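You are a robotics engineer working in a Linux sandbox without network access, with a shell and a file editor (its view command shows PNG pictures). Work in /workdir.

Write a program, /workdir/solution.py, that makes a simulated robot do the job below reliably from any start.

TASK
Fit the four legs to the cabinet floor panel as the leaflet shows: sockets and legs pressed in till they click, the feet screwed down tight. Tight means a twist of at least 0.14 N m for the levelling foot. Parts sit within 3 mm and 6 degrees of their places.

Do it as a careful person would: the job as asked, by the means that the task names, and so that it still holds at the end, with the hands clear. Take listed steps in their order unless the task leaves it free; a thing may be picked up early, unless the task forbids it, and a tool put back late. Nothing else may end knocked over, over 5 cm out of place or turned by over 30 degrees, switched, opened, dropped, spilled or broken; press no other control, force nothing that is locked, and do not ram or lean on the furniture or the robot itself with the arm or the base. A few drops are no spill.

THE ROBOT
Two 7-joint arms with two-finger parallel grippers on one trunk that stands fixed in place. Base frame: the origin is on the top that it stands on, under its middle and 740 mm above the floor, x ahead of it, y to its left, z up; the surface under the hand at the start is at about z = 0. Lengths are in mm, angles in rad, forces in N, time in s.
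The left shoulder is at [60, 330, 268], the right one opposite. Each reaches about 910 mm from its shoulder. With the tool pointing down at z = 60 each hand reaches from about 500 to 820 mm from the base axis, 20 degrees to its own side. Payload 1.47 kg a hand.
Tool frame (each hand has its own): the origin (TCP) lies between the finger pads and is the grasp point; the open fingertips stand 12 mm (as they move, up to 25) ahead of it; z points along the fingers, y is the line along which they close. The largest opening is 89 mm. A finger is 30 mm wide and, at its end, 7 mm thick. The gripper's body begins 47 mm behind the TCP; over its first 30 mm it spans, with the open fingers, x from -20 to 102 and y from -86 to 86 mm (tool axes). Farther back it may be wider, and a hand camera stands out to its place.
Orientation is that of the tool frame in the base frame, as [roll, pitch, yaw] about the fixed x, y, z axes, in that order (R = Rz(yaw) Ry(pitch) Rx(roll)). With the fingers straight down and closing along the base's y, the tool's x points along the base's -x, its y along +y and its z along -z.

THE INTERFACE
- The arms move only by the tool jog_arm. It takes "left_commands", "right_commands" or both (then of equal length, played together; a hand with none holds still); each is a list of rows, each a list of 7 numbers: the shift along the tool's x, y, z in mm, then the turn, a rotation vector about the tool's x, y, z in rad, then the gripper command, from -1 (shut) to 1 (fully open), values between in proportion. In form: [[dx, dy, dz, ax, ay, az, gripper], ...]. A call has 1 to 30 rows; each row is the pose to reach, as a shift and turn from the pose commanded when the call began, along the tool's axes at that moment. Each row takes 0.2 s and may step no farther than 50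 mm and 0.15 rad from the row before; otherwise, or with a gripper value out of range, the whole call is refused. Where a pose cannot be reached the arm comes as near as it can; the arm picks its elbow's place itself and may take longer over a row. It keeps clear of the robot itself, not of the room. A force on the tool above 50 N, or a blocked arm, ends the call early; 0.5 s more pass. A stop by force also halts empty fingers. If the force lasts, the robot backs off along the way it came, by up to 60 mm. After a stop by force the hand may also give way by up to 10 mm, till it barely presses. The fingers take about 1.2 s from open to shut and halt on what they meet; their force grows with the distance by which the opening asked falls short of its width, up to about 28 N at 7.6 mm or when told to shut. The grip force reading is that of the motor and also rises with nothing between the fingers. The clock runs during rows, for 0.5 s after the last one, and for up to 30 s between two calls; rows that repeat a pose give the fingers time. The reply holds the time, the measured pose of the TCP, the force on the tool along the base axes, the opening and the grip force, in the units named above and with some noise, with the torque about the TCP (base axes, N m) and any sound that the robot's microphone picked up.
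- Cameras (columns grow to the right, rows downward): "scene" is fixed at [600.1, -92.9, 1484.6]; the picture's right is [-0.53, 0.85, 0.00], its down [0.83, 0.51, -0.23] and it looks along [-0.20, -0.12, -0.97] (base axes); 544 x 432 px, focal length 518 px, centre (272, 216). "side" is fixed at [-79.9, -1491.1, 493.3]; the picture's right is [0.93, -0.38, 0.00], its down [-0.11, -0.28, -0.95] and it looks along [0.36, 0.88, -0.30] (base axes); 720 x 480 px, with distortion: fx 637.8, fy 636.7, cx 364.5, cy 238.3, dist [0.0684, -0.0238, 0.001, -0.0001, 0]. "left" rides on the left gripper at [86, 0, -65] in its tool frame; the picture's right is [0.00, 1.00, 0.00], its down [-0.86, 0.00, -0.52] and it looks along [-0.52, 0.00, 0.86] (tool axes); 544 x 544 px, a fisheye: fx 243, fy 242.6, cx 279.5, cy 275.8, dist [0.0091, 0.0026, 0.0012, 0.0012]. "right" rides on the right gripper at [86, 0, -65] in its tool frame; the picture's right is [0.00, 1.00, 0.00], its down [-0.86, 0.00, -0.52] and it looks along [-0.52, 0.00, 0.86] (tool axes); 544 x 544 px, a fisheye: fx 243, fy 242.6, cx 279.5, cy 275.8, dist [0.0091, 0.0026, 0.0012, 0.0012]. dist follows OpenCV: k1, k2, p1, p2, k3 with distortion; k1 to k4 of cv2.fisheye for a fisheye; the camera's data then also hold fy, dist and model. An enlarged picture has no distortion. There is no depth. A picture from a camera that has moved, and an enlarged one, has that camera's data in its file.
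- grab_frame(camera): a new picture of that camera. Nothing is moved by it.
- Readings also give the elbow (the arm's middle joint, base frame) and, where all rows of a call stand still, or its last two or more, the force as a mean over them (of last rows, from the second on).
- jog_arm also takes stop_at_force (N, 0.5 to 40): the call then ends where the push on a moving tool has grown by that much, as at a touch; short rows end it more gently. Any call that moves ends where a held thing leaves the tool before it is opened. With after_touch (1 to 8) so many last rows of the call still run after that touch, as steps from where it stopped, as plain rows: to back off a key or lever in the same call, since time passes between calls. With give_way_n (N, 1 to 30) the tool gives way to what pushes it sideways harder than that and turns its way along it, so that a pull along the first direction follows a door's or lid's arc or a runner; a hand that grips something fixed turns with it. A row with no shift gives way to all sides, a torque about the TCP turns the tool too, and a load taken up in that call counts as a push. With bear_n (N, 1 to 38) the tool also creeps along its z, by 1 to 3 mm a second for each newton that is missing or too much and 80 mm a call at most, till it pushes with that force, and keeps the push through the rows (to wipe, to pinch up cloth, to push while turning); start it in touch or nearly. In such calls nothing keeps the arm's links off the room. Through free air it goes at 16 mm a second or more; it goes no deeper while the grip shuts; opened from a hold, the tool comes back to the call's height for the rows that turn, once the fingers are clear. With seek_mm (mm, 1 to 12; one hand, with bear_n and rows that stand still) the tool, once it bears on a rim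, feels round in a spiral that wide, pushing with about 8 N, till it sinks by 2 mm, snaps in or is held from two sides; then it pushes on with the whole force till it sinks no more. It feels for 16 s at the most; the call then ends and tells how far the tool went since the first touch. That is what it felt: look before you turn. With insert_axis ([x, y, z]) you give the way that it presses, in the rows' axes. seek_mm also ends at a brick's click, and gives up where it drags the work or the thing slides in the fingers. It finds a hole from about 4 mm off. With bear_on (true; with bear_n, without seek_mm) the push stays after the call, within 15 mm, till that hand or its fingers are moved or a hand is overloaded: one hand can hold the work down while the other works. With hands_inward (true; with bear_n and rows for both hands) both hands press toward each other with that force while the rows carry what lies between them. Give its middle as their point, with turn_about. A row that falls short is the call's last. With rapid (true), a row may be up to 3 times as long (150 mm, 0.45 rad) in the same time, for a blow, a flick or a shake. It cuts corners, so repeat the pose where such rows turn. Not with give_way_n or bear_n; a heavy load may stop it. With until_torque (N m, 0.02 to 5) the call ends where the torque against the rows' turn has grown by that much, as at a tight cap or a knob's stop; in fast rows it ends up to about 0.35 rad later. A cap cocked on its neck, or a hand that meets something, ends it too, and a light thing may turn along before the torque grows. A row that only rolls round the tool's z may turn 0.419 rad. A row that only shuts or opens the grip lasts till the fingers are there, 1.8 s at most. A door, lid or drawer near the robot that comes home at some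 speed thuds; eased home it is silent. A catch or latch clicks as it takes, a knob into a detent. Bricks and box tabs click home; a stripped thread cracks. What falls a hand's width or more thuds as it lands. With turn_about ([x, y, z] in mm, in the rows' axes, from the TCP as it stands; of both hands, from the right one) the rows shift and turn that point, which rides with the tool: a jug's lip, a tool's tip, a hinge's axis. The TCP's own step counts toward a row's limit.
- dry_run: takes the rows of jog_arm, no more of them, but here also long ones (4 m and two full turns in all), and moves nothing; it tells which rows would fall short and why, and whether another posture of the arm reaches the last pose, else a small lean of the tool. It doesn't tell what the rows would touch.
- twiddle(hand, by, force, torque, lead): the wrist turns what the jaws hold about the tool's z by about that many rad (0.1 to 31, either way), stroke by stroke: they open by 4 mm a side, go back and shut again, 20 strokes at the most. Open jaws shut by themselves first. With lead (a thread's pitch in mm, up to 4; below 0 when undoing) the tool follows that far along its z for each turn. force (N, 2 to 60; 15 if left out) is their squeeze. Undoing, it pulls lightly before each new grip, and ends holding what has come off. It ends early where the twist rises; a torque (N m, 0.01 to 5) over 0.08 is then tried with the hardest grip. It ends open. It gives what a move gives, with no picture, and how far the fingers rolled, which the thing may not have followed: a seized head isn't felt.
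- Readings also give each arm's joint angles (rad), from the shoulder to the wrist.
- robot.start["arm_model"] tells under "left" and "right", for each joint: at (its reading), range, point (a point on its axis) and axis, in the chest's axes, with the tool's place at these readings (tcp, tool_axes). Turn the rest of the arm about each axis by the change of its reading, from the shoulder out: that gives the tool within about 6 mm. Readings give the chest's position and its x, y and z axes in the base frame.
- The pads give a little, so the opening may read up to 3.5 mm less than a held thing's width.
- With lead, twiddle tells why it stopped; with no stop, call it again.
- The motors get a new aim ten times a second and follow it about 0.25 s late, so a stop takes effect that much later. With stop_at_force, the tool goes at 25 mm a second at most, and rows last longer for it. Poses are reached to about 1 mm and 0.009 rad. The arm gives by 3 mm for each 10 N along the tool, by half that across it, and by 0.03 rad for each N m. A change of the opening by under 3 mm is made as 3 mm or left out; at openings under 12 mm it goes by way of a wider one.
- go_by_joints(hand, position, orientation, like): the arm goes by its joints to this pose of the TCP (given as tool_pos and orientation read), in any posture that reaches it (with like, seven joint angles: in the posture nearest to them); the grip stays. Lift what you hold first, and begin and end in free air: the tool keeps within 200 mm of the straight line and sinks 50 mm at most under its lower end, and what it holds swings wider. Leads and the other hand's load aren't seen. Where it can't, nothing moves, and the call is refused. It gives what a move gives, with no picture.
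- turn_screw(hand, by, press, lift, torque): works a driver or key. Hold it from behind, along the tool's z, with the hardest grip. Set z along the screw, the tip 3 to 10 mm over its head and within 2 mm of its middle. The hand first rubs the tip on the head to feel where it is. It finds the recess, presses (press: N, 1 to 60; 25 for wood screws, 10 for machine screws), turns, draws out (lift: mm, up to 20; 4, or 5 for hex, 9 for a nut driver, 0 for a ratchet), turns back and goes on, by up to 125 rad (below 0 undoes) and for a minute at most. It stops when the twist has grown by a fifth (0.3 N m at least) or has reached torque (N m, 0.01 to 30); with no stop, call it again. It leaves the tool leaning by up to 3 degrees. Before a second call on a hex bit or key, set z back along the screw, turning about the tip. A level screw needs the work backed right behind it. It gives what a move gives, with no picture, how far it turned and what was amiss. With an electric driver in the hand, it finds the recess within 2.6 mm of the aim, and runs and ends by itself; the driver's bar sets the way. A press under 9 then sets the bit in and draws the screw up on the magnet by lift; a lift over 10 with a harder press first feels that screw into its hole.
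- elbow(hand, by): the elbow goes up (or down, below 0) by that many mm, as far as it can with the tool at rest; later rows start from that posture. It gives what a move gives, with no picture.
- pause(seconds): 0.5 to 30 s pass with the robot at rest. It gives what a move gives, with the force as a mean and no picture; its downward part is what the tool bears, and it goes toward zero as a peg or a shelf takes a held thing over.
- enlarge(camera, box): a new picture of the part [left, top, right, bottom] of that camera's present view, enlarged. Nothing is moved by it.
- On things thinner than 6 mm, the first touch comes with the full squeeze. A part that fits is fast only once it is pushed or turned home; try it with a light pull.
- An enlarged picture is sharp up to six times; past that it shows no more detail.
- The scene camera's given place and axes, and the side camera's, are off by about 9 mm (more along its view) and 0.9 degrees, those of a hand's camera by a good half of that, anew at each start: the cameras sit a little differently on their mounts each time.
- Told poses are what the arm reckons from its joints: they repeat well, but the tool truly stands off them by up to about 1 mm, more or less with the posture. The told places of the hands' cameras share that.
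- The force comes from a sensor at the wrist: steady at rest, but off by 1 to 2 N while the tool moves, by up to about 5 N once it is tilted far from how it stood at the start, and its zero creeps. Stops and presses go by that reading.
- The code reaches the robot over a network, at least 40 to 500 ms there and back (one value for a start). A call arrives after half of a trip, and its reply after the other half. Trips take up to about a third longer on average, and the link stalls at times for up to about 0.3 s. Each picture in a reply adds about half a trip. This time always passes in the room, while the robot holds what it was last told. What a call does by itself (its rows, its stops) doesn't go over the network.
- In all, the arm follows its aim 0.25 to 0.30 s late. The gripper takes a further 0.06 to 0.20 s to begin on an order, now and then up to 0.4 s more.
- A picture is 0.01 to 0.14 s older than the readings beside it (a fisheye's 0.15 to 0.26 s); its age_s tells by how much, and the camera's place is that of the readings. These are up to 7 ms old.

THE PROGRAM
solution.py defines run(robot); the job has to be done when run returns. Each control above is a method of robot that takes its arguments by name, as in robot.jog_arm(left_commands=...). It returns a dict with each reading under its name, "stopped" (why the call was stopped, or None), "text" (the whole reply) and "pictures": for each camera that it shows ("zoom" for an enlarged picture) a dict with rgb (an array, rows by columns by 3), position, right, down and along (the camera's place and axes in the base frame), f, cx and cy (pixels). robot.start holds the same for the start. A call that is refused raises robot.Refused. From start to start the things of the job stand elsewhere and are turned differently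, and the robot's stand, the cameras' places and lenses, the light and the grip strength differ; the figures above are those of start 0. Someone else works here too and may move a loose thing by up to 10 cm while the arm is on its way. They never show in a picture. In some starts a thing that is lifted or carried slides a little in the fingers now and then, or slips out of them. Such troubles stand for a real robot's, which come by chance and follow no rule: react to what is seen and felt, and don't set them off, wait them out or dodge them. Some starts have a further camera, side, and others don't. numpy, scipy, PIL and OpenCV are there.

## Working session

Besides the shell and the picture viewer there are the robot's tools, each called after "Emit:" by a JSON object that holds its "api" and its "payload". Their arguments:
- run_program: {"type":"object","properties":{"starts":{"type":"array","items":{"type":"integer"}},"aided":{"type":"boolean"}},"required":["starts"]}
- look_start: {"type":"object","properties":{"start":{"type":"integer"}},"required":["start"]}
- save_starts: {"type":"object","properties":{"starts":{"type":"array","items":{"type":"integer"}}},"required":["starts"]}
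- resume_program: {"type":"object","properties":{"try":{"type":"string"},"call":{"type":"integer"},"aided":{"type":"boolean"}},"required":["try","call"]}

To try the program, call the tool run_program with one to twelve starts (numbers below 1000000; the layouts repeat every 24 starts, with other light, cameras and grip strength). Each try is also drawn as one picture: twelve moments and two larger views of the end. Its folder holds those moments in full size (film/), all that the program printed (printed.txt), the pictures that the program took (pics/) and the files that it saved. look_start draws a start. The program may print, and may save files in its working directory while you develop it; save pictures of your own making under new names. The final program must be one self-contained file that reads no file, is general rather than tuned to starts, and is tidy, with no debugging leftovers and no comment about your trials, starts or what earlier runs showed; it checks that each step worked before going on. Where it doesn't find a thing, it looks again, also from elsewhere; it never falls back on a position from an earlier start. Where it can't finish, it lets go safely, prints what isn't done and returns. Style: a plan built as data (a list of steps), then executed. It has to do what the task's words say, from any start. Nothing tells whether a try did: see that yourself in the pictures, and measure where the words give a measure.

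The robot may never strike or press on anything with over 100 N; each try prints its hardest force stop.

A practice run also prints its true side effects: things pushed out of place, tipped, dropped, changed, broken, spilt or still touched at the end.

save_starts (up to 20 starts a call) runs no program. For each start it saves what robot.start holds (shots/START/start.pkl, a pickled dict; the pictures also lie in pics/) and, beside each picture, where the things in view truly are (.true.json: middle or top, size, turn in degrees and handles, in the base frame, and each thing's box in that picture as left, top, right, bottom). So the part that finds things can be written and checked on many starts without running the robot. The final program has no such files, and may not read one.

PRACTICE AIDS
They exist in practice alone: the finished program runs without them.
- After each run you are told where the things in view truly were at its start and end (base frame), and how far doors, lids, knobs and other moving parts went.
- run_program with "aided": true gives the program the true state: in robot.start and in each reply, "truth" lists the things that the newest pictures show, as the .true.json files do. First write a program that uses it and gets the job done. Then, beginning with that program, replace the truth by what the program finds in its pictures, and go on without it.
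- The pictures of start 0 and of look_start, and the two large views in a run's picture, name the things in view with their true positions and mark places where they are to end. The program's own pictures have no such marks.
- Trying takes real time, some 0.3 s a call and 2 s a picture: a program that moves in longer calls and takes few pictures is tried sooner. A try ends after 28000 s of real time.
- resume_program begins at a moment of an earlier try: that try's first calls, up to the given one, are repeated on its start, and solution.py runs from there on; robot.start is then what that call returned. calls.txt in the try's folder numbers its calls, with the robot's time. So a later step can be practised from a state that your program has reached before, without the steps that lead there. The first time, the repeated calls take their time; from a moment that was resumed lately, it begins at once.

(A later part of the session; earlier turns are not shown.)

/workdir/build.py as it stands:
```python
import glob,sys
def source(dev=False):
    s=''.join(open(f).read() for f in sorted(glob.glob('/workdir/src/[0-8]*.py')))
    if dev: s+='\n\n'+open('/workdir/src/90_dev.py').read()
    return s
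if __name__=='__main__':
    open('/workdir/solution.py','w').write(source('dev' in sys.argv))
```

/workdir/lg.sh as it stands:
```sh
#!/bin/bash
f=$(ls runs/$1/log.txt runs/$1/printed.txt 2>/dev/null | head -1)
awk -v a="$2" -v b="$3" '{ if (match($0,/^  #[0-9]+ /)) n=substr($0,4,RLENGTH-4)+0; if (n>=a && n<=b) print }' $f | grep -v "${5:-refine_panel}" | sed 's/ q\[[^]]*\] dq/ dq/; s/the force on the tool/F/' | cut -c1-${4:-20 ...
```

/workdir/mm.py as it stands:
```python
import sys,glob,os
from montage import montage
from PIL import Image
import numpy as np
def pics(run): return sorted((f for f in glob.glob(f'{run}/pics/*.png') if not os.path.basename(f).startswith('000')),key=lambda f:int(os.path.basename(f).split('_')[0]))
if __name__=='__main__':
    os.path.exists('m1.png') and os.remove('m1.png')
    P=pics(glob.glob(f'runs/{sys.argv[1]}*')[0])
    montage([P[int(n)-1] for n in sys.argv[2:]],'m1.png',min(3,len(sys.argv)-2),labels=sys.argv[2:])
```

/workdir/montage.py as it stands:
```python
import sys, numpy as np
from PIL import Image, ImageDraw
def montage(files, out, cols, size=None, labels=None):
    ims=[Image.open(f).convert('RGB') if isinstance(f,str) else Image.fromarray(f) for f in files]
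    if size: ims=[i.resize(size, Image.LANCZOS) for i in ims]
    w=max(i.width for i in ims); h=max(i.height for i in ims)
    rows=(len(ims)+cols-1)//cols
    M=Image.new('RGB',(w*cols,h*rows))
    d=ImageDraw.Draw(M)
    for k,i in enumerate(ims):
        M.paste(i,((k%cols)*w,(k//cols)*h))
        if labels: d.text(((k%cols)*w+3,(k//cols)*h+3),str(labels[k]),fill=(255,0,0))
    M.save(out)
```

```bash
cd /workdir && export OMP_NUM_THREADS=1 OPENBLAS_NUM_THREADS=1 && python3 dg.py 022 | cut -c1-260
```

```text
## 022_start24 done 17/17 #397 visits 0 stops 0 softbear 0 refused 1 seat 0.4/0.93 0.5/0.93 0.7/0.91 0.7/0.94 0.8/0.55 0.3/0.65 0.6/0.41 0.7/0.46 -0.8/0.70 -0.3/0.64 -0.6/0.64 -0.8/0.70
    #202    find_hold (0.2s) end [34.93  0.   58.55] d [-0.3   0.24  0.48] tilt -0.2 sup 0.52 hits 31
## 022_start27 done 17/17 #405 visits 0 stops 0 softbear 3 refused 1 seat 0.2/0.95 0.1/0.89 0.2/0.94 0.3/0.89 1.1/0.48 0.4/0.41 0.5/0.34 0.1/0.50 -0.5/0.71 -0.9/0.66 -0.8/0.68 -0.9/0.63
## 022_start32 done 17/17 #421 visits 1 stops 0 softbear 2 refused 5 seat 0.4/0.89 0.6/0.91 0.6/0.92 0.6/0.95 0.6/0.53 0.4/0.33 1.0/0.32 1.1/0.37 -0.5/0.72 -0.2/0.59 -0.3/0.58 -0.8/0.63
      #148 t270 jog l [426.1 425.2  46.8] tilt0 w40.3 F[0.1, 0.0, 0.4] {'bear_n': 38.0} heard=snap STOP stopped in row 5 (left hand): the force on the tool passed its limit at 50 N (the readings are from after the stop)
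## 022_start35 done 17/17 #423 visits 0 stops 1 softbear 3 refused 2 seat 0.6/0.95 0.6/0.83 0.3/0.91 0.7/0.90 0.8/0.42 0.4/0.32 0.5/0.48 0.5/0.40 -0.4/0.69 -0.5/0.67 -0.7/0.67 -0.4/0.62
    #180    find_hold (0.1s) end [46.89  0.   45.86] d [3.54 0.06 1.19] tilt 0.8 sup 0.52 hits 30
## 022_start36 done 17/17 #432 visits 1 stops 2 softbear 0 refused 1 seat 0.2/0.86 0.5/0.94 0.4/0.93 0.4/0.94 0.6/0.54 0.2/0.55 -0.0/0.27 0.5/0.54 -1.2/0.73 -0.7/0.66 -0.5/0.67 -1.0/0.68
    #312 screw down foot 2: the foot has to be taken in another way
## 022_start37 done 17/17 #447 visits 0 stops 2 softbear 3 refused 1 seat -0.3/0.98 0.4/0.92 -1.1/0.98 0.2/0.92 0.2/0.45 -0.3/0.48 0.2/0.41 -0.4/0.54 -1.6/0.70 -1.2/0.62 -1.8/0.71 -2.0/0.73
      #79 t123 jog r [225.  422.8  51.1] tilt30 w42.5 F[-0.1, -1.0, 0.1] {'bear_n': 38.0} heard=snap STOP stopped in row 7 (right hand): the force on the tool passed its limit at 50 N (the readings are from after the stop); the commande
    #168    find_hold (0.2s) end [35.95  0.   58.55] d [-0.87  0.67  1.62] tilt -0.2 sup 0.39 hits 24
    #312 screw down foot 2: the foot has to be taken in another way
    #406 screw down foot 4: the foot has to be taken in another way
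## 022_start39 done 17/17 #504 visits 3 stops 2 softbear 3 refused 3 seat 0.8/0.89 0.1/0.83 0.4/0.95 0.3/0.92 0.2/0.56 0.4/0.42 0.8/0.29 0.5/0.58 -0.8/0.70 -0.2/0.64 -0.5/0.65 -0.6/0.70 -0.4/0.70
    #175 press in leg 1: the hand met something on its way to the leg
      #223 t456 jog l [ 195.1 -371.5   86.3] tilt62 w32.5 F[0.5, -0.2, 0.2] {'bear_n': 38.0, 'seek_mm': 5} he first touch=[-0.5, 1.4, -26.1] heard=snap STOP stopped in row 3 
    #240    find_hold (0.2s) end [-54.71   0.    30.34] d [1.34 0.87 1.51] tilt 1.4 sup 0.49 hits 23
      #246 t503 jog l [ 291.8 -497.5   77.3] tilt83 w31.9 F[0.0, 0.5, 1.3] {'bear_n': 38.0, 'seek_mm': 5} he first touch=[-1.7, -0.7, -32.2] heard=snap STOP stopped in row 3 
    #271 press in leg 4: the leg has to be taken in another way
      #385 t1165 twi r [ 180.2 -378.9  155.2] tilt1 w57.1 F[-0.5, 0.0, 0.2] {'by': np.float64(1.5000000000000002), 'torque': 0.25} fingers rolled=0.0 strokes=0 STOP the wrist has no room to roll
    #389 screw down foot 2: the foot in hole 2 is not fast
    #462 screw down foot 4: the foot has to be taken in another way
## 022_start40 done 17/17 #463 visits 4 stops 4 softbear 3 refused 0 seat 0.0/0.96 0.1/0.95 0.1/0.93 0.5/0.95 0.3/0.60 0.1/0.63 0.3/0.48 1.0/0.62 -0.5/0.68 -1.2/0.69 -0.7/0.69 -0.8/0.69
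      #141 t253 jog r [450.5 -74.4  46.5] tilt2 w42.1 F[0.3, 1.1, -3.7] {'bear_n': 38.0, 'seek_mm': 5} he first touch=[-1.7, -0.8, -13.7] heard=snap STOP stopped in row 3 (ri
    #291 screw down foot 2: the fingers did not close on the foot
      #306 t636 jog r [ 419.9 -607.2   62.6] tilt60 w31.3 F[-0.2, -0.1, 0.1] {'stop_at_force': 5.0} STOP stopped in row 4 (right hand): the held thing left the tool
    #307 screw down foot 2: a foot has slipped out of the right hand
    #368 screw down foot 3: the foot has to be taken in another way
## 022_start41 done 15/17 #827 visits 107 stops 4 softbear 2 refused 0 seat 0.2/0.90 0.2/0.91 0.2/0.94 0.2/0.94 0.5/0.63 0.3/0.48 0.5/0.33 -0.5/0.47 -1.4/0.71 -1.5/0.70 -1.2/0.55
      #202 t336 go_ r [ 506.8 -248.4  143.9] tilt37 w0.0 F[-0.1, 2.0, 0.2]  dq0.46 dp41.5 heard=thud STOP stopped (right hand): the held thing left the tool
    #204 press in leg 3: a leg has slipped out of the right hand
    #233    find_hold (0.0s) end [36.08  0.   58.21] d [-4.21  0.11  4.11] tilt -2.5 sup 0.83 hits 49
      #354 t745 go_ l [ 381.5 -262.6  138.7] tilt0 w18.5 F[0.2, 0.0, 0.0]  dq0.58 dp208.5 STOP stopped (left hand): the held thing left the tool
    #356 screw down foot 3: a foot has slipped out of the left hand
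    #369 screw down foot 3: the socket has to be taken in another way
    #525 screw down foot 4: no foot is to be seen
    #636 screw down foot 4: the socket has to be taken in another way
    #678 screw down foot 4: no foot is to be seen
    #780 screw down foot 4: the socket has to be taken in another way
    #826 screw down foot 4: no foot is to be seen
    #827 Not done: screw down foot 4; take the hands away
## 022_start44 done 17/17 #432 visits 3 stops 0 softbear 1 refused 0 seat 0.1/0.85 0.3/0.86 0.8/0.93 0.6/0.93 2.4/0.30 0.6/0.66 1.1/0.64 0.9/0.43 -0.4/0.67 -0.4/0.68 -0.6/0.67 -0.9/0.70
      #201 t337 jog r [480.9 124.3  90.6] tilt30 w32.5 F[-0.6, -0.5, 0.1] {'bear_n': 38.0, 'seek_mm': 5} he first touch=[-0.6, -0.6, -25.5] heard=snap STOP stopped in row 3 (
      #217 t365 jog l [682.7 332.  128.8] tilt30 w0.0 F[0.4, 0.4, -0.6]  STOP stopped in row 6 (left hand): the held thing left the tool
    #219 press in leg 3: a leg has slipped out of the left hand
    #235    find_hold (0.0s) end [35.78  0.   58.39] d [-3.51  0.16  3.33] tilt -2.0 sup 0.87 hits 51
## 022_start45 done 17/17 #443 visits 2 stops 1 softbear 5 refused 2 seat 0.2/0.87 0.1/0.91 0.0/0.94 0.4/0.90 0.3/0.49 -0.3/0.45 0.1/0.51 0.5/0.41 -0.3/0.70 -1.0/0.69 -0.7/0.57 -0.6/0.72
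    #183 press in leg 1: the leg has to be taken in another way
## 022_start46 done 17/17 #478 visits 4 stops 2 softbear 4 refused 0 seat 0.1/0.81 0.0/0.89 -1.2/0.97 0.1/0.81 0.5/0.57 -0.4/0.54 0.0/0.53 -0.3/0.51 -0.9/0.63 -1.0/0.66 -1.5/0.66 -0.9/0.50
    #167 press in leg 1: the leg has to be taken in another way
      #259 t455 jog r [513.5 -39.6  90.2] tilt44 w31.9 F[-0.9, -0.5, 1.3] {'bear_n': 38.0, 'seek_mm': 5} he first touch=[-0.6, -0.6, -24.5] heard=snap STOP stopped in row 3 (
```

```bash
cd /workdir && ./lg.sh 022_start41 338 425 220 'refine_panel\| go_ '
```

```text
  #338 t700 twi l [269.5 -81.6 141.6] tilt2 w70.0 F[0.3, 0.1, 0.1] {'by': 2.0, 'torque': 0.25} q[ 0.56  0.12  0.55  2.18 -0.1   0.89 -1.7 ] fingers rolled=2.007 strokes=2
  #339 t702 jog l [269.3 -81.8 141.4] tilt1 w70.0 F[0.0, 0.0, -0.2] 
  #340 t710 twi l [268.2 -81.2 140.1] tilt2 w70.0 F[0.1, 0.1, 0.0] {'by': 2.0, 'torque': 0.25} q[ 0.55  0.11  0.57  2.19 -0.1   0.88 -1.7 ] fingers rolled=2.007 strokes=2
  #341 t713 jog l [268.8 -81.  140.2] tilt1 w70.0 F[0.1, 0.0, -0.1] 
  #342 t727 twi l [269.2 -80.8 140.9] tilt2 w70.4 F[0.1, 0.1, 0.0] {'by': 2.0, 'torque': 0.25} q[ 0.65  0.11  0.47  2.18 -0.09  0.89  0.19] fingers rolled=0.82 strokes=2 STOP the twist at the wrist rose to the torque ask
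  #343 t728 jog l [268.7 -81.1 236.7] tilt2 w70.4 F[0.4, -0.2, 0.3] 
  #344 t730 jog l [268.7 -81.  236.3] tilt2 w88.9 F[0.3, 0.1, 0.1] 
  #346 pic 50 left
    seat_error (0.0s) -1.5 sup 0.70
    search (0.4s) f0(380,-262)r324e2.2 f0(436,413)r690e2.3
    notice (0.5s)  | loose ff doubts 0
Done: screw down foot 2
== screw down foot 3 (call 346, real 766s)
    transfer (0.1s) left f0(380,-262)r324e2.2 angle 0 open 77.0 cost 0.6 hole [438.25 -79.89] spot None
  #349 pic 51 left
    search (0.0s) f0(381,-263)r218e1.0
    notice (0.1s)  | loose ff doubts 0
  #350 t737 jog l [ 381.6 -262.2   98.4] tilt0 w76.8 F[0.3, 0.1, 0.2] 
  #351 t740 jog l [ 381.7 -262.2   38.4] tilt0 w76.8 F[0.3, 0.3, 0.2] {'stop_at_force': 6.0}
  #352 t742 jog l [ 381.5 -262.4   39. ] tilt0 w57.2 F[0.3, 0.2, 0.3] 
  #353 t744 jog l [ 381.3 -262.4  138.4] tilt0 w57.2 F[-0.1, -0.1, -0.7] 
  #356 t748 jog l [ 381.5 -262.6  138.6] tilt0 w16.1 F[0.2, 0.0, 0.0] 
screw down foot 3: a foot has slipped out of the left hand
  #358 t751 jog l [ 374.1 -249.9  169.6] tilt0 w88.4 F[0.1, 0.1, 0.2] 
  #360 pic 52 left
    search (0.2s) f2(156,-365,-91)r1051e1.1
    notice (0.2s)  | loose ff doubts 1
    visit (3.8s) [ 382. -263.    0.]
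  #364 pic 53 left
    search (0.2s) f2(156,-363,-93)r258e1.9
    notice (0.2s)  | loose ff doubts 0
    visit (4.8s) [ 156. -365.   25.]
    transfer (0.8s) right f2(156,-363,-93)r258e1.9 angle 30 open 89.0 cost 2.2 hole [438.54 -78.85] spot [ 470. -430.    0.]
  #369 pic 54 right
    search (0.3s) s2(161,-374,162)r311e10.0!!
    notice (0.4s)  | loose fs doubts 1
screw down foot 3: the socket has to be taken in another way
  #373 pic 55 right
    search (0.0s) f0(435,411)r394e2.0
    notice (0.1s)  | loose fs doubts 1
    visit (5.2s) [380. 230.   0.]
  #376 pic 56 right
    search (0.0s) f0(437,409)r275e2.3
    notice (0.1s)  | loose fs doubts 1
    visit (4.4s) [640. 590.   0.]
  #380 pic 57 right
    notice (0.1s)  | loose fs doubts 1
    visit (4.8s) [ 670. -370.    0.]
  #384 pic 58 right
    search (0.2s) f2(161,-360,-91)r939e5.9
    notice (0.2s)  | loose fs doubts 1
    visit (5.9s) [ 90. 140.   0.]
  #389 pic 59 left
    search (0.0s) f0(436,412)r565e1.1
    notice (0.1s)  | loose fs doubts 1
    visit (6.6s) [ 80. 640.   0.]
  #392 pic 60 left
    notice (0.1s)  | loose fs doubts 1
    visit (3.2s) [720. 440.   0.]
  #396 pic 61 left
    notice (0.1s)  | loose fs doubts 1
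    visit (4.9s) [420. -60.   0.]
  #399 pic 62 left
    search (0.0s) f0(436,411)r385e1.0
    notice (0.1s)  | loose fs doubts 1
    visit (3.1s) [430. 260.   0.]
  #402 pic 63 left
    notice (0.1s)  | loose fs doubts 1
    visit (3.7s) [280. -70.   0.]
  #405 pic 64 left
    search (0.0s) f0(436,411)r392e1.4
    notice (0.1s)  | loose fs doubts 1
    visit (3.8s) [270. 260.   0.]
  #409 pic 65 left
    search (0.1s) f2(157,-364,-91)r355e1.5
    notice (0.2s)  | loose fs doubts 1
    visit (6.1s) [ -20. -310.    0.]
  #413 pic 66 left
    notice (0.1s)  | loose fs doubts 1
    visit (5.1s) [650. 750.   0.]
    transfer (0.1s) left f0(437,409)r275e2.3 angle 0 open 77.0 cost 0.8 hole [439.07 -81.79] spot None
  #417 pic 67 left
    search (0.0s) f0(437,412)r218e1.0
    notice (0.1s)  | loose fs doubts 1
  #418 t847 jog l [436.7 411.6  99.3] tilt0 w76.3 F[0.4, -0.1, 0.1] 
  #419 t850 jog l [436.5 411.5  38.1] tilt0 w76.3 F[0.2, -0.1, -0.1] {'stop_at_force': 6.0}
  #420 t852 jog l [436.5 411.5  38.5] tilt0 w57.2 F[0.3, 0.0, 0.1] 
  #421 t854 jog l [436.7 412.1 138.1] tilt0 w57.2 F[0.9, 0.1, -0.2] 
```

```bash
cd /workdir && export OMP_NUM_THREADS=1 OPENBLAS_NUM_THREADS=1 && python3 mm.py 022_start41 53 54 65 && python3 replay.py 022_start41 53 54 65; grep -n "search.*\(15.\|16.\),-3[67]" runs/022_start41/log.txt | cut -c1-140
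```

```text
53 level 143.48293 clutter [array([ 726.32, -384.23]), array([ 659.41, -365.04]), array([ 687.29, -427.37])]
    socket 0 [ 156. -367.] 0 -> [ 155. -364.   22.] score -0.10 area 2584 shown 1.03 filled 0.84 spill 0.07
    leg 0 [ 128. -353.] 152 -> [ 130. -353.   16.] score 0.00 area 0 shown 0.69 filled 0.72 spill 0.32
    leg 0 [ 128. -353.] 332 -> [ 134. -350.   16.] score 0.00 area 0 shown 0.68 filled 0.71 spill 0.34
    foot 0 [ 156. -367.] 0 -> [ 156. -366.   20.] score 0.00 area 0 shown 1.03 filled 0.76 spill 0.03
    socket 1 [ 156. -367.] 0 -> [ 156. -366.   22.] score 0.00 area 0 shown 1.03 filled 0.78 spill 0.03
    socket 2 [ 153. -368.] 95 -> [ 156. -366.   26.] score 0.03 area 2214 shown 0.93 filled 0.94 spill 0.09
    socket 2 [ 153. -368.] 275 -> [ 148. -366.   26.] score -0.39 area 2319 shown 0.95 filled 0.75 spill 0.26
    socket 3 [ 156. -367.] 227 -> [ 156. -367.   24.] score -0.14 area 2826 shown 1.03 filled 0.81 spill 0.01
    socket 3 [ 156. -367.] 407 -> [ 154. -364.   24.] score 0.00 area 0 shown 1.03 filled 0.78 spill 0.09
    leg 1 [ 158. -362.] 0 -> [ 158. -364.   52.] score 0.00 area 0 shown 1.04 filled 0.99 spill 0.50
    leg 2 [ 160. -360.] 0 -> [ 162. -361.   52.] score 0.00 area 0 shown 1.04 filled 0.91 spill 0.21
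    foot 1 [ 156. -367.] 0 -> [ 155. -363.   20.] score 0.14 area 2403 shown 1.03 filled 0.87 spill 0.10
    foot 2 [ 157. -362.] 265 -> [ 156. -363.   25.] score 0.65 area 2372 shown 0.96 filled 0.98 spill 0.00
    foot 2 [ 157. -362.] 445 -> [ 155. -364.   25.] score 0.00 area 0 shown 0.97 filled 0.79 spill 0.17
[('foot', 0, array([438., 412.,  20.]), np.float64(331.6831423523373)), ('foot', 2, array([ 156., -363.,   25.]), np.float64(257.8868545685524))] []
54 level 148.5028 clutter [array([ 726.32, -384.23]), array([ 659.41, -365.04]), array([ 687.29, -427.37])]
    socket 0 [ 151. -368.] 0 -> [ 152. -365.   22.] score 0.16 area 4466 shown 0.80 filled 0.96 spill 0.19
    leg 0 [ 108. -341.] 152 -> [ 113. -335.   16.] score 0.00 area 0 shown 0.51 filled 0.99 spill 0.56
    leg 0 [ 108. -341.] 332 -> [ 113. -334.   16.] score 0.00 area 0 shown 0.45 filled 0.99 spill 0.76
    foot 0 [ 155. -374.] 0 -> [ 156. -372.   20.] score 0.13 area 4953 shown 0.79 filled 0.97 spill 0.04
    socket 1 [ 151. -368.] 0 -> [ 155. -370.   22.] score 0.00 area 0 shown 0.82 filled 0.99 spill 0.14
    socket 2 [ 154. -372.] 95 -> [ 160. -374.   26.] score 0.29 area 5166 shown 0.84 filled 0.93 spill 0.03
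    socket 2 [ 154. -372.] 275 -> [ 155. -369.   26.] score 0.13 area 4451 shown 0.79 filled 0.98 spill 0.15
    socket 3 [ 152. -370.] 57 -> [ 160. -373.   24.] score 0.22 area 5143 shown 0.86 filled 0.94 spill 0.03
    socket 3 [ 152. -370.] 237 -> [ 153. -370.   24.] score 0.00 area 0 shown 0.76 filled 0.99 spill 0.10
    foot 1 [ 147. -356.] 0 -> [ 151. -362.   20.] score -0.11 area 4692 shown 0.85 filled 0.98 spill 0.10
    foot 2 [ 150. -372.] 0 -> [ 154. -373.   25.] score 0.11 area 5426 shown 0.84 filled 0.91 spill 0.01
    foot 2 [ 150. -372.] 180 -> [ 153. -379.   25.] score 0.00 area 0 shown 0.62 filled 0.89 spill 0.36
    socket 0 [ 157. -368.] 0 -> [ 160. -369.   22.] score 0.31 area 5513 shown 0.91 filled 0.89 spill 0.02
    leg 0 [ 133. -343.] 133 -> [ 138. -348.   16.] score 0.05 area 3804 shown 0.80 filled 0.90 spill 0.39
    leg 0 [ 133. -343.] 313 -> [ 138. -348.   16.] score 0.00 area 0 shown 0.74 filled 0.94 spill 0.44
    foot 0 [ 156. -371.] 0 -> [ 156. -373.   20.] score 0.13 area 4961 shown 0.79 filled 0.96 spill 0.04
    socket 1 [ 155. -370.] 0 -> [ 158. -372.   22.] score 0.00 area 0 shown 0.86 filled 0.93 spill 0.12
    socket 2 [ 158. -373.] 152 -> [ 161. -374.   26.] score 0.37 area 5261 shown 0.86 filled 0.93 spill 0.03
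    socket 2 [ 158. -373.] 332 -> [ 162. -375.   26.] score 0.21 area 5025 shown 0.84 filled 0.92 spill 0.08
    socket 3 [ 158. -370.] 322 -> [ 162. -371.   24.] score 0.21 area 5559 shown 0.92 filled 0.88 spill 0.02
    socket 3 [ 158. -370.] 502 -> [ 157. -370.   24.] score 0.00 area 0 shown 0.80 filled 0.96 spill 0.39
    foot 1 [ 154. -363.] 0 -> [ 153. -366.   20.] score -0.06 area 5025 shown 0.88 filled 0.92 spill 0.10
    foot 2 [ 159. -365.] 265 -> [ 159. -365.   25.] score 0.31 area 5433 shown 0.85 filled 0.92 spill 0.00
    foot 2 [ 159. -365.] 445 -> [ 150. -369.   25.] score -0.12 area 4095 shown 0.72 filled 0.93 spill 0.30
[('foot', 0, array([438., 412.,  20.]), np.float64(331.6831423523373)), ('socket', 2, array([ 161., -374.,   26.]), np.float64(310.92804918578145))] [array([ 162.05, -372.66,   18.  ], dtype=float32)]
65 level 147.27675 clutter [array([ 726.32, -384.23]), array([ 659.41, -365.04]), array([ 687.29, -427.37])]
    socket 0 [ 155. -371.] 0 -> [ 157. -370.   22.] score 0.34 area 1250 shown 1.02 filled 0.95 spill 0.05
    leg 0 [ 136. -402.] 246 -> [ 130. -403.   16.] score -0.44 area 1016 shown 1.06 filled 0.78 spill 0.29
    leg 0 [ 136. -402.] 426 -> [ 133. -401.   16.] score -0.91 area 1021 shown 1.05 filled 0.75 spill 0.27
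    foot 0 [ 152. -371.] 0 -> [ 154. -368.   20.] score 0.21 area 1340 shown 1.03 filled 0.90 spill 0.06
    socket 1 [ 152. -375.] 0 -> [ 158. -371.   22.] score 0.19 area 1209 shown 1.03 filled 0.92 spill 0.18
    socket 2 [ 155. -370.] 76 -> [ 156. -373.   26.] score 0.33 area 1199 shown 1.01 filled 0.97 spill 0.08
    socket 2 [ 155. -370.] 256 -> [ 158. -368.   26.] score 0.23 area 1350 shown 1.05 filled 0.91 spill 0.05
    socket 3 [ 153. -373.] 57 -> [ 155. -371.   24.] score 0.20 area 1300 shown 1.05 filled 0.94 spill 0.05
    socket 3 [ 153. -373.] 237 -> [ 155. -371.   24.] score 0.01 area 872 shown 0.91 filled 0.98 spill 0.37
    foot 1 [ 147. -382.] 0 -> [ 152. -379.   20.] score 0.30 area 1267 shown 1.02 filled 0.94 spill 0.05
    foot 2 [ 158. -362.] 265 -> [ 157. -364.   25.] score 0.71 area 1329 shown 1.00 filled 0.96 spill 0.04
    foot 2 [ 158. -362.] 445 -> [ 164. -364.   25.] score -0.07 area 1485 shown 1.04 filled 0.77 spill 0.17
[('socket', 2, array([ 161., -374.,   26.]), np.float64(310.92804918578145)), ('foot', 0, array([437., 409.,  20.]), np.float64(274.80988853254195))] []
497:    search (0.2s) f2(156,-365,-91)r1051e1.1
504:    search (0.2s) f2(156,-363,-93)r258e1.9
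513:    search (0.3s) s2(161,-374,162)r311e10.0!!
539:    search (0.2s) f2(161,-360,-91)r939e5.9
582:    search (0.1s) f2(157,-364,-91)r355e1.5
639:    search (0.1s) f2(155,-364,-89)r574e2.4
647:    search (0.2s) f2(155,-363,-94)r349e2.6
668:    search (0.1s) f2(155,-363,-90)r455e2.5
683:    search (0.2s) s3(158,-366,118)r762e1.6!!
710:    search (0.2s) f2(159,-365,-92)r463e1.9
716:    search (0.2s) f2(154,-372,38)r924e7.7
761:    search (0.2s) f2(156,-363,-91)r348e1.8
779:    search (0.2s) f2(156,-363,-91)r378e2.0
807:    search (0.2s) f2(156,-364,-92)r352e1.3
819:    search (0.1s) f2(159,-366,-90)r472e2.0
835:    search (0.1s) f2(159,-365,-91)r545e2.3
867:    search (0.1s) f2(157,-363,-91)r349e1.6
888:    search (0.2s) s2(153,-371,7)r1324e6.7!!
919:    search (0.2s) f2(156,-364,-92)r332e1.4
928:    search (0.2s) s2(160,-374,92)r250e9.2!!
945:    search (0.1s) f2(158,-367,-90)r577e2.1
986:    search (0.1s) f2(156,-363,-91)r356e1.7
1034:    search (0.2s) f2(156,-364,-93)r490e1.7
1040:    search (0.2s) f2(156,-363,-91)r426e2.2
1076:    search (0.1s) f2(156,-363,-93)r508e2.2
1110:    search (0.1s) f2(156,-364,-90)r356e1.5
1122:    search (0.2s) s3(154,-373,142)r982e8.5!!
1153:    search (0.1s) f2(156,-364,-92)r333e1.4
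1162:    search (0.2s) s2(159,-373,93)r262e8.8!!
1184:    search (0.2s) f2(155,-373,39)r688e8.1
1221:    search (0.1s) f2(156,-363,-90)r356e1.7
```

View /workdir/m1.png

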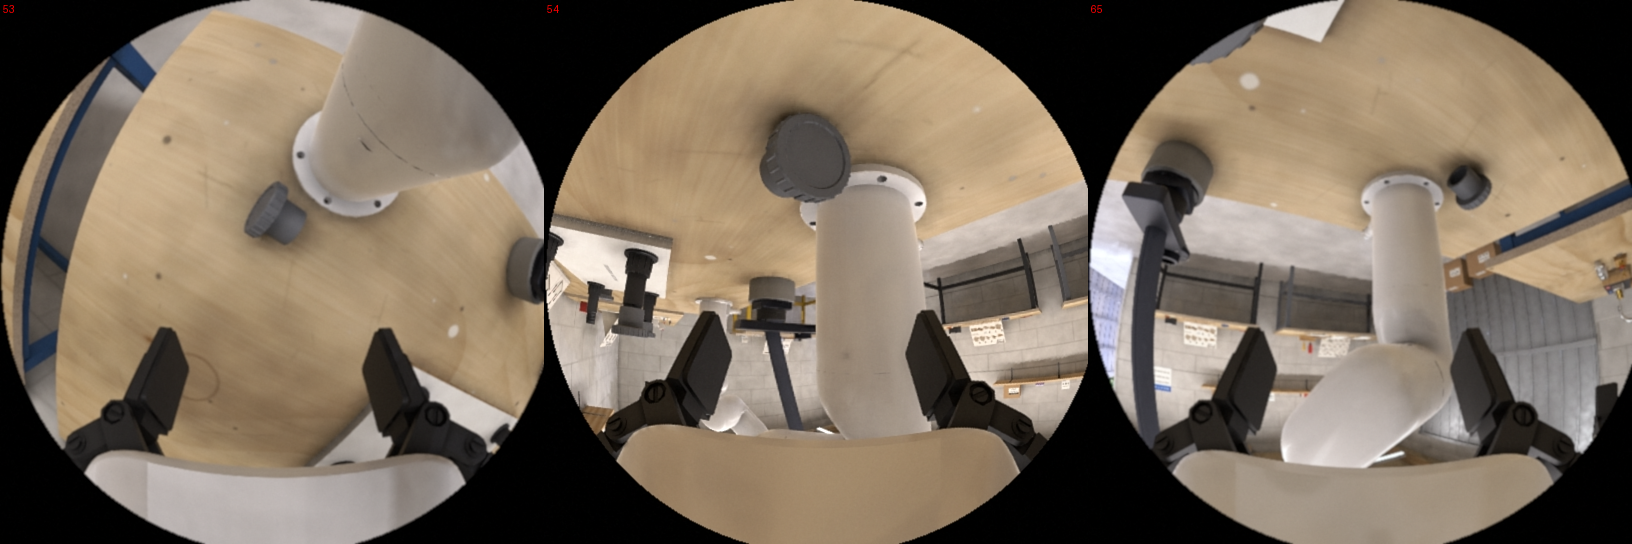

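```bash
cd /workdir && grep -n "refine_panel" runs/022_start44/log.txt | awk '$5>4 || $7<0.5' | head -20; echo; ./lg.sh 022_start39 166 262 200 'xxx' | grep -v ' go_ '
```

```text
96:    refine_panel (0.1s) (407.1,312.7,134.1) moved 0.8 sup 0.74 hits 18
103:    refine_panel (0.2s) (406.6,312.0,134.2) moved 1.9 sup 0.91 hits 99
114:    refine_panel (0.1s) (406.6,312.0,134.2) moved 0.0 sup 0.00 hits 0
126:    refine_panel (0.0s) (408.1,312.6,134.0) moved 2.3 sup 0.85 hits 104
136:    refine_panel (0.0s) (408.1,313.1,133.8) moved 1.1 sup 0.77 hits 132
150:    refine_panel (0.0s) (411.0,313.7,133.7) moved 3.3 sup 0.88 hits 175
160:    refine_panel (0.0s) (410.1,314.8,133.8) moved 1.6 sup 0.88 hits 195
170:    refine_panel (0.0s) (409.7,314.9,133.7) moved 0.7 sup 0.86 hits 293
179:    refine_panel (0.0s) (408.8,314.0,133.7) moved 1.4 sup 0.83 hits 255
189:    refine_panel (0.0s) (409.2,314.8,133.7) moved 1.1 sup 0.77 hits 207
199:    refine_panel (0.0s) (409.0,314.7,133.7) moved 0.3 sup 0.84 hits 253
208:    refine_panel (0.0s) (408.2,314.2,133.6) moved 1.3 sup 0.86 hits 226
218:    refine_panel (0.1s) (408.4,313.8,133.7) moved 0.7 sup 0.63 hits 161
228:    refine_panel (0.0s) (408.0,313.8,133.9) moved 0.8 sup 0.77 hits 295
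239:    refine_panel (0.0s) (408.0,313.8,133.9) moved 0.0 sup 0.00 hits 0
250:    refine_panel (0.0s) (407.9,312.6,133.8) moved 1.5 sup 0.82 hits 141
260:    refine_panel (0.0s) (407.4,312.8,133.7) moved 0.8 sup 0.68 hits 150
270:    refine_panel (0.1s) (407.4,312.8,133.7) moved 0.0 sup 0.00 hits 0
281:    refine_panel (0.0s) (407.6,313.8,133.9) moved 1.6 sup 0.74 hits 351
292:    refine_panel (0.0s) (407.5,313.6,133.8) moved 0.5 sup 0.74 hits 377

  #166 pic 31 right
    refine_panel (0.0s) (369.5,-336.1,37.9) moved 0.6 sup 0.86 hits 235
    seat_error (0.0s) 0.3 sup 0.92
    search (0.1s) l0(484,-550,-49)r368e2.6 l0(289,-32,-95)r473e1.6
    notice (0.1s)  | loose ffffllll doubts 4
Done: press in socket 4
== press in leg 1 (call 166, real 373s)
    transfer (0.5s) left l0(290,-35,-96)r273e1.5 angle -45 open 52.5 cost 1.4 hole [ 455.52 -161.64] spot None
  #172 pic 32 left
    refine_panel (0.0s) (367.2,-339.8,37.7) moved 4.8 sup 0.94 hits 19
    search (0.1s) f0(58,89)r354e2.9 f0(161,2)r272e1.8 l0(173,183,1)r341e1.7 l0(288,-36,-96)r237e2.1
    notice (0.2s)  | loose ffffllll doubts 4
  #173 t346 jog l [287.2 -50.1  91.8] tilt45 w52.4 F[-0.2, 0.1, 0.0] 
  #174 t349 jog l [287.1 -49.8  50. ] tilt45 w52.9 F[-0.5, 0.5, 2.0] {'stop_at_force': 6.0} STOP stopped in row 2 (left hand): touch
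  #175 t351 jog l [287.3 -50.6 131.4] tilt45 w52.4 F[-0.1, 0.0, 0.1] 
press in leg 1: the hand met something on its way to the leg
    transfer (0.6s) right l0(485,-548,-49)r295e1.5 angle -45 open 52.5 cost 1.3 hole [ 455.52 -161.64] spot None
  #181 pic 33 right
    refine_panel (0.1s) (371.2,-337.5,37.9) moved 2.3 sup 0.91 hits 414
    search (0.2s) f0(163,4)r702e1.3 l0(486,-550,-49)r249e0.7 l0(230,-90,-130)r589e0.5
    notice (0.4s)  | loose fffflllll doubts 4
  #182 t368 jog r [ 495.5 -560.4   92.5] tilt45 w52.9 F[-0.3, -0.4, 0.3] 
  #183 t372 jog r [ 495.9 -560.5   32. ] tilt45 w52.9 F[0.0, -0.5, 0.0] {'stop_at_force': 6.0}
  #184 t374 jog r [ 495.9 -560.5   32.4] tilt45 w32.5 F[-0.5, -0.3, 0.6] 
  #185 t376 jog r [ 495.6 -560.5  132.5] tilt45 w32.5 F[-0.2, -0.3, -0.2] 
  #189 pic 34 right
    find_hold (0.2s) end [36.4   0.   58.48] d [-0.76  0.04 -0.15] tilt -0.0 sup 0.65 hits 37
    refine_panel (0.0s) (370.4,-337.7,38.0) moved 1.2 sup 0.77 hits 181
  #190 t386 jog r [ 470.4 -169.3  150.9] tilt45 w32.5 F[0.0, -0.3, -0.2] 
  #191 t388 jog r [ 470.4 -167.9  121.7] tilt45 w32.5 F[-0.4, -0.4, -0.2] {'stop_at_force': 5.0}
  #192 t389 jog r [ 471.1 -169.7  120.1] tilt45 w32.5 F[-0.3, -0.3, -0.4] 
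  #193 t392 jog r [ 471.4 -168.8   92. ] tilt45 w32.5 F[-0.7, -0.2, 0.9] {'stop_at_force': 5.0} STOP stopped in row 12 (right hand): touch
  #194 t396 jog r [ 472.8 -168.6   85. ] tilt46 w32.5 F[-9.7, -5.1, 36.3] {'bear_n': 38.0} heard=snap
  #195 t398 jog r [ 472.5 -168.7   85. ] tilt46 w47.9 F[-0.5, -0.1, -0.1] 
  #196 t400 jog r [ 469.7 -168.4  166.1] tilt45 w47.9 F[-0.2, -0.2, 0.2] 
  #197 t403 jog r [ 470.5 -168.   166. ] tilt45 w88.5 F[-0.3, -0.3, -0.2] 
  #199 pic 35 right
    refine_panel (0.0s) (370.2,-337.4,38.0) moved 0.4 sup 0.74 hits 195
    seat_error (0.0s) 0.2 sup 0.56
    search (0.1s) f0(63,87)r834e3.2
    notice (0.2s)  | loose fffflll doubts 5
Done: press in leg 1
== press in leg 2 (call 199, real 439s)
  #202 pic 36 right
    refine_panel (0.1s) (369.2,-337.1,37.9) moved 1.4 sup 0.89 hits 323
    search (0.3s) f0(163,4)r388e0.8 l0(174,182,1)r446e1.4 l0(229,-90,-132)r346e1.1
    notice (0.5s)  | loose fffflll doubts 5
    visit (5.0s) [288. -67.  18.]
    transfer (0.7s) left l0(173,181,1)r275e0.4 angle -60 open 52.5 cost 2.3 hole [ 178.86 -377.48] spot None
  #206 t421 jog l [184.9 180.4 131.7] tilt30 w88.5 F[0.4, 0.3, 0.1] 
  #208 pic 37 left
    refine_panel (0.0s) (369.2,-337.1,37.9) moved 0.0 sup 0.00 hits 0
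    search (0.3s) f0(162,1)r290e2.8 f0(59,88)r261e0.8 l0(229,-96,-132)r366e5.8 l0(174,180,1)r231e2.0
    notice (0.4s)  | loose fffflll doubts 2
  #209 t426 jog l [185.6 179.9  93.7] tilt30 w52.4 F[0.2, 0.3, 0.0] 
  #210 t429 jog l [186.  179.9  32.7] tilt30 w52.4 F[0.4, 0.4, 0.1] {'stop_at_force': 6.0}
  #211 t431 jog l [185.9 180.   32.9] tilt30 w32.5 F[0.4, 0.5, 0.0] 
  #212 t433 jog l [186.2 180.3 133. ] tilt30 w32.5 F[0.2, 0.1, -0.4] 
  #217 pic 38 left
    find_hold (0.0s) end [47.29  0.   46.23] d [ 0.26  0.3  -0.07] tilt -0.7 sup 0.80 hits 46
    refine_panel (0.0s) (372.2,-340.2,37.4) moved 5.9 sup 0.77 hits 86
  #218 t444 jog l [ 195.3 -373.   149.3] tilt59 w32.5 F[0.5, 0.2, -0.4] 
  #219 t446 jog l [ 195.6 -372.3  119.7] tilt59 w32.5 F[0.3, 0.4, 0.1] {'stop_at_force': 5.0}
  #220 t448 jog l [ 195.7 -372.2  118.2] tilt59 w32.5 F[0.1, 0.2, -0.1] 
  #221 t450 jog l [ 195.3 -373.   112.5] tilt59 w32.5 F[0.2, 0.8, 0.4] {'stop_at_force': 5.0} STOP stopped in row 5 (left hand): touch
  #222 t452 jog l [ 195.5 -373.   112.4] tilt60 w32.5 F[-0.4, 5.7, 9.6] {'bear_n': 10}
  #223 t456 jog l [ 195.1 -371.5   86.3] tilt62 w32.5 F[0.5, -0.2, 0.2] {'bear_n': 38.0, 'seek_mm': 5} he first touch=[-0.5, 1.4, -26.1] heard=snap STOP stopped in row 3 (left hand): it sank and bears
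  #224 t458 jog l [ 195.1 -371.5   86.4] tilt62 w48.4 F[0.5, -0.1, 0.2] 
  #225 t459 jog l [ 194.7 -371.8  181.3] tilt62 w48.4 F[0.0, 0.1, -0.1] 
  #226 t461 jog l [ 194.5 -372.1  181.3] tilt62 w88.5 F[0.4, 0.0, 0.1] 
  #228 pic 39 left
    refine_panel (0.0s) (372.1,-340.3,37.4) moved 0.3 sup 0.63 hits 98
    seat_error (0.0s) 0.4 sup 0.42
    notice (0.1s)  | loose ffffll doubts 2
Done: press in leg 2
== press in leg 3 (call 228, real 493s)
    transfer (0.7s) left l0(229,-90,-132)r346e1.1 angle 75 open 52.5 cost 2.9 hole [ 284.52 -514.07] spot None
  #232 pic 40 left
    refine_panel (0.0s) (367.9,-338.9,37.2) moved 4.8 sup 0.81 hits 194
    search (0.1s) f0(163,4)r244e1.1 f0(60,92)r329e4.5 l0(229,-91,-132)r202e1.1
    notice (0.2s)  | loose ffffll doubts 2
  #233 t472 jog l [224.2 -94.8  91.5] tilt15 w52.4 F[0.5, 0.3, 0.2] 
  #234 t476 jog l [223.7 -96.7  31.8] tilt15 w52.4 F[0.3, 0.4, 0.1] {'stop_at_force': 6.0}
  #235 t478 jog l [223.8 -96.8  32.1] tilt15 w31.9 F[0.2, 0.6, 0.4] 
  #236 t480 jog l [223.6 -96.4 131.4] tilt15 w31.9 F[0.2, -0.2, -0.4] 
  #240 pic 41 left
    find_hold (0.2s) end [-54.71   0.    30.34] d [1.34 0.87 1.51] tilt 1.4 sup 0.49 hits 23
    refine_panel (0.0s) (372.0,-336.1,37.9) moved 6.4 sup 0.93 hits 41
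  #241 t488 jog l [ 293.8 -496.2  144.6] tilt74 w31.9 F[0.2, 0.4, 0.0] 
  #242 t491 jog l [ 292.1 -496.7  115.1] tilt74 w31.9 F[0.5, 0.1, 0.4] {'stop_at_force': 5.0}
  #243 t492 jog l [ 293.2 -496.4  114.2] tilt74 w31.9 F[0.6, -0.1, 0.1] 
  #244 t494 jog l [ 293.4 -496.7  109.5] tilt74 w31.9 F[0.6, 0.3, 1.0] {'stop_at_force': 5.0} STOP stopped in row 5 (left hand): touch
  #245 t496 jog l [ 293.5 -496.7  109.4] tilt74 w31.9 F[-1.2, 2.7, 9.4] {'bear_n': 10}
  #246 t503 jog l [ 291.8 -497.5   77.3] tilt83 w31.9 F[0.0, 0.5, 1.3] {'bear_n': 38.0, 'seek_mm': 5} he first touch=[-1.7, -0.7, -32.2] heard=snap STOP stopped in row 3 (left hand): it sank and bears
  #247 t505 jog l [ 291.8 -497.5   77.2] tilt83 w47.9 F[0.5, 0.2, 0.3] 
  #248 t507 jog l [ 292.1 -497.6  173. ] tilt83 w47.9 F[0.7, 0.1, 1.1] 
  #249 t508 jog l [ 291.7 -497.1  172.1] tilt83 w88.8 F[0.4, 0.1, 0.8] 
  #251 pic 42 left
    refine_panel (0.0s) (373.6,-337.3,37.6) moved 2.9 sup 0.69 hits 86
    seat_error (0.0s) 0.8 sup 0.29
    search (0.2s) l0(736,-911,-138)r2636e313.2!!
    notice (0.2s)  | loose ffffl doubts 2
Done: press in leg 3
== press in leg 4 (call 251, real 540s)
    transfer (1.2s) right l0(763,-516,-42)r225e1.1 angle 105 open 52.5 cost 2.8 hole [ 564.11 -297.83] spot [ 470.  -497.5   16.3]
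  #258 pic 43 right
    refine_panel (0.0s) (373.6,-337.3,37.6) moved 0.0 sup 0.00 hits 0
    search (0.3s) f0(671,-603)r269e1.6 f0(906,-319)r344e0.4 l0(763,-515,-42)r234e0.1
    notice (0.3s)  | loose ffffl doubts 2
  #259 t529 jog r [ 759.9 -509.6   92.4] tilt15 w52.4 F[0.1, 0.0, 0.1] 
  #260 t532 jog r [ 758.7 -511.3   30.5] tilt15 w52.4 F[-0.3, -0.3, 0.2] {'stop_at_force': 6.0}
  #261 t534 jog r [ 758.9 -511.6   30.9] tilt15 w32.5 F[-0.1, -0.1, 0.1] 
  #262 t536 jog r [ 758.1 -510.9  130.2] tilt15 w32.5 F[-0.4, -0.2, -0.7] 
```

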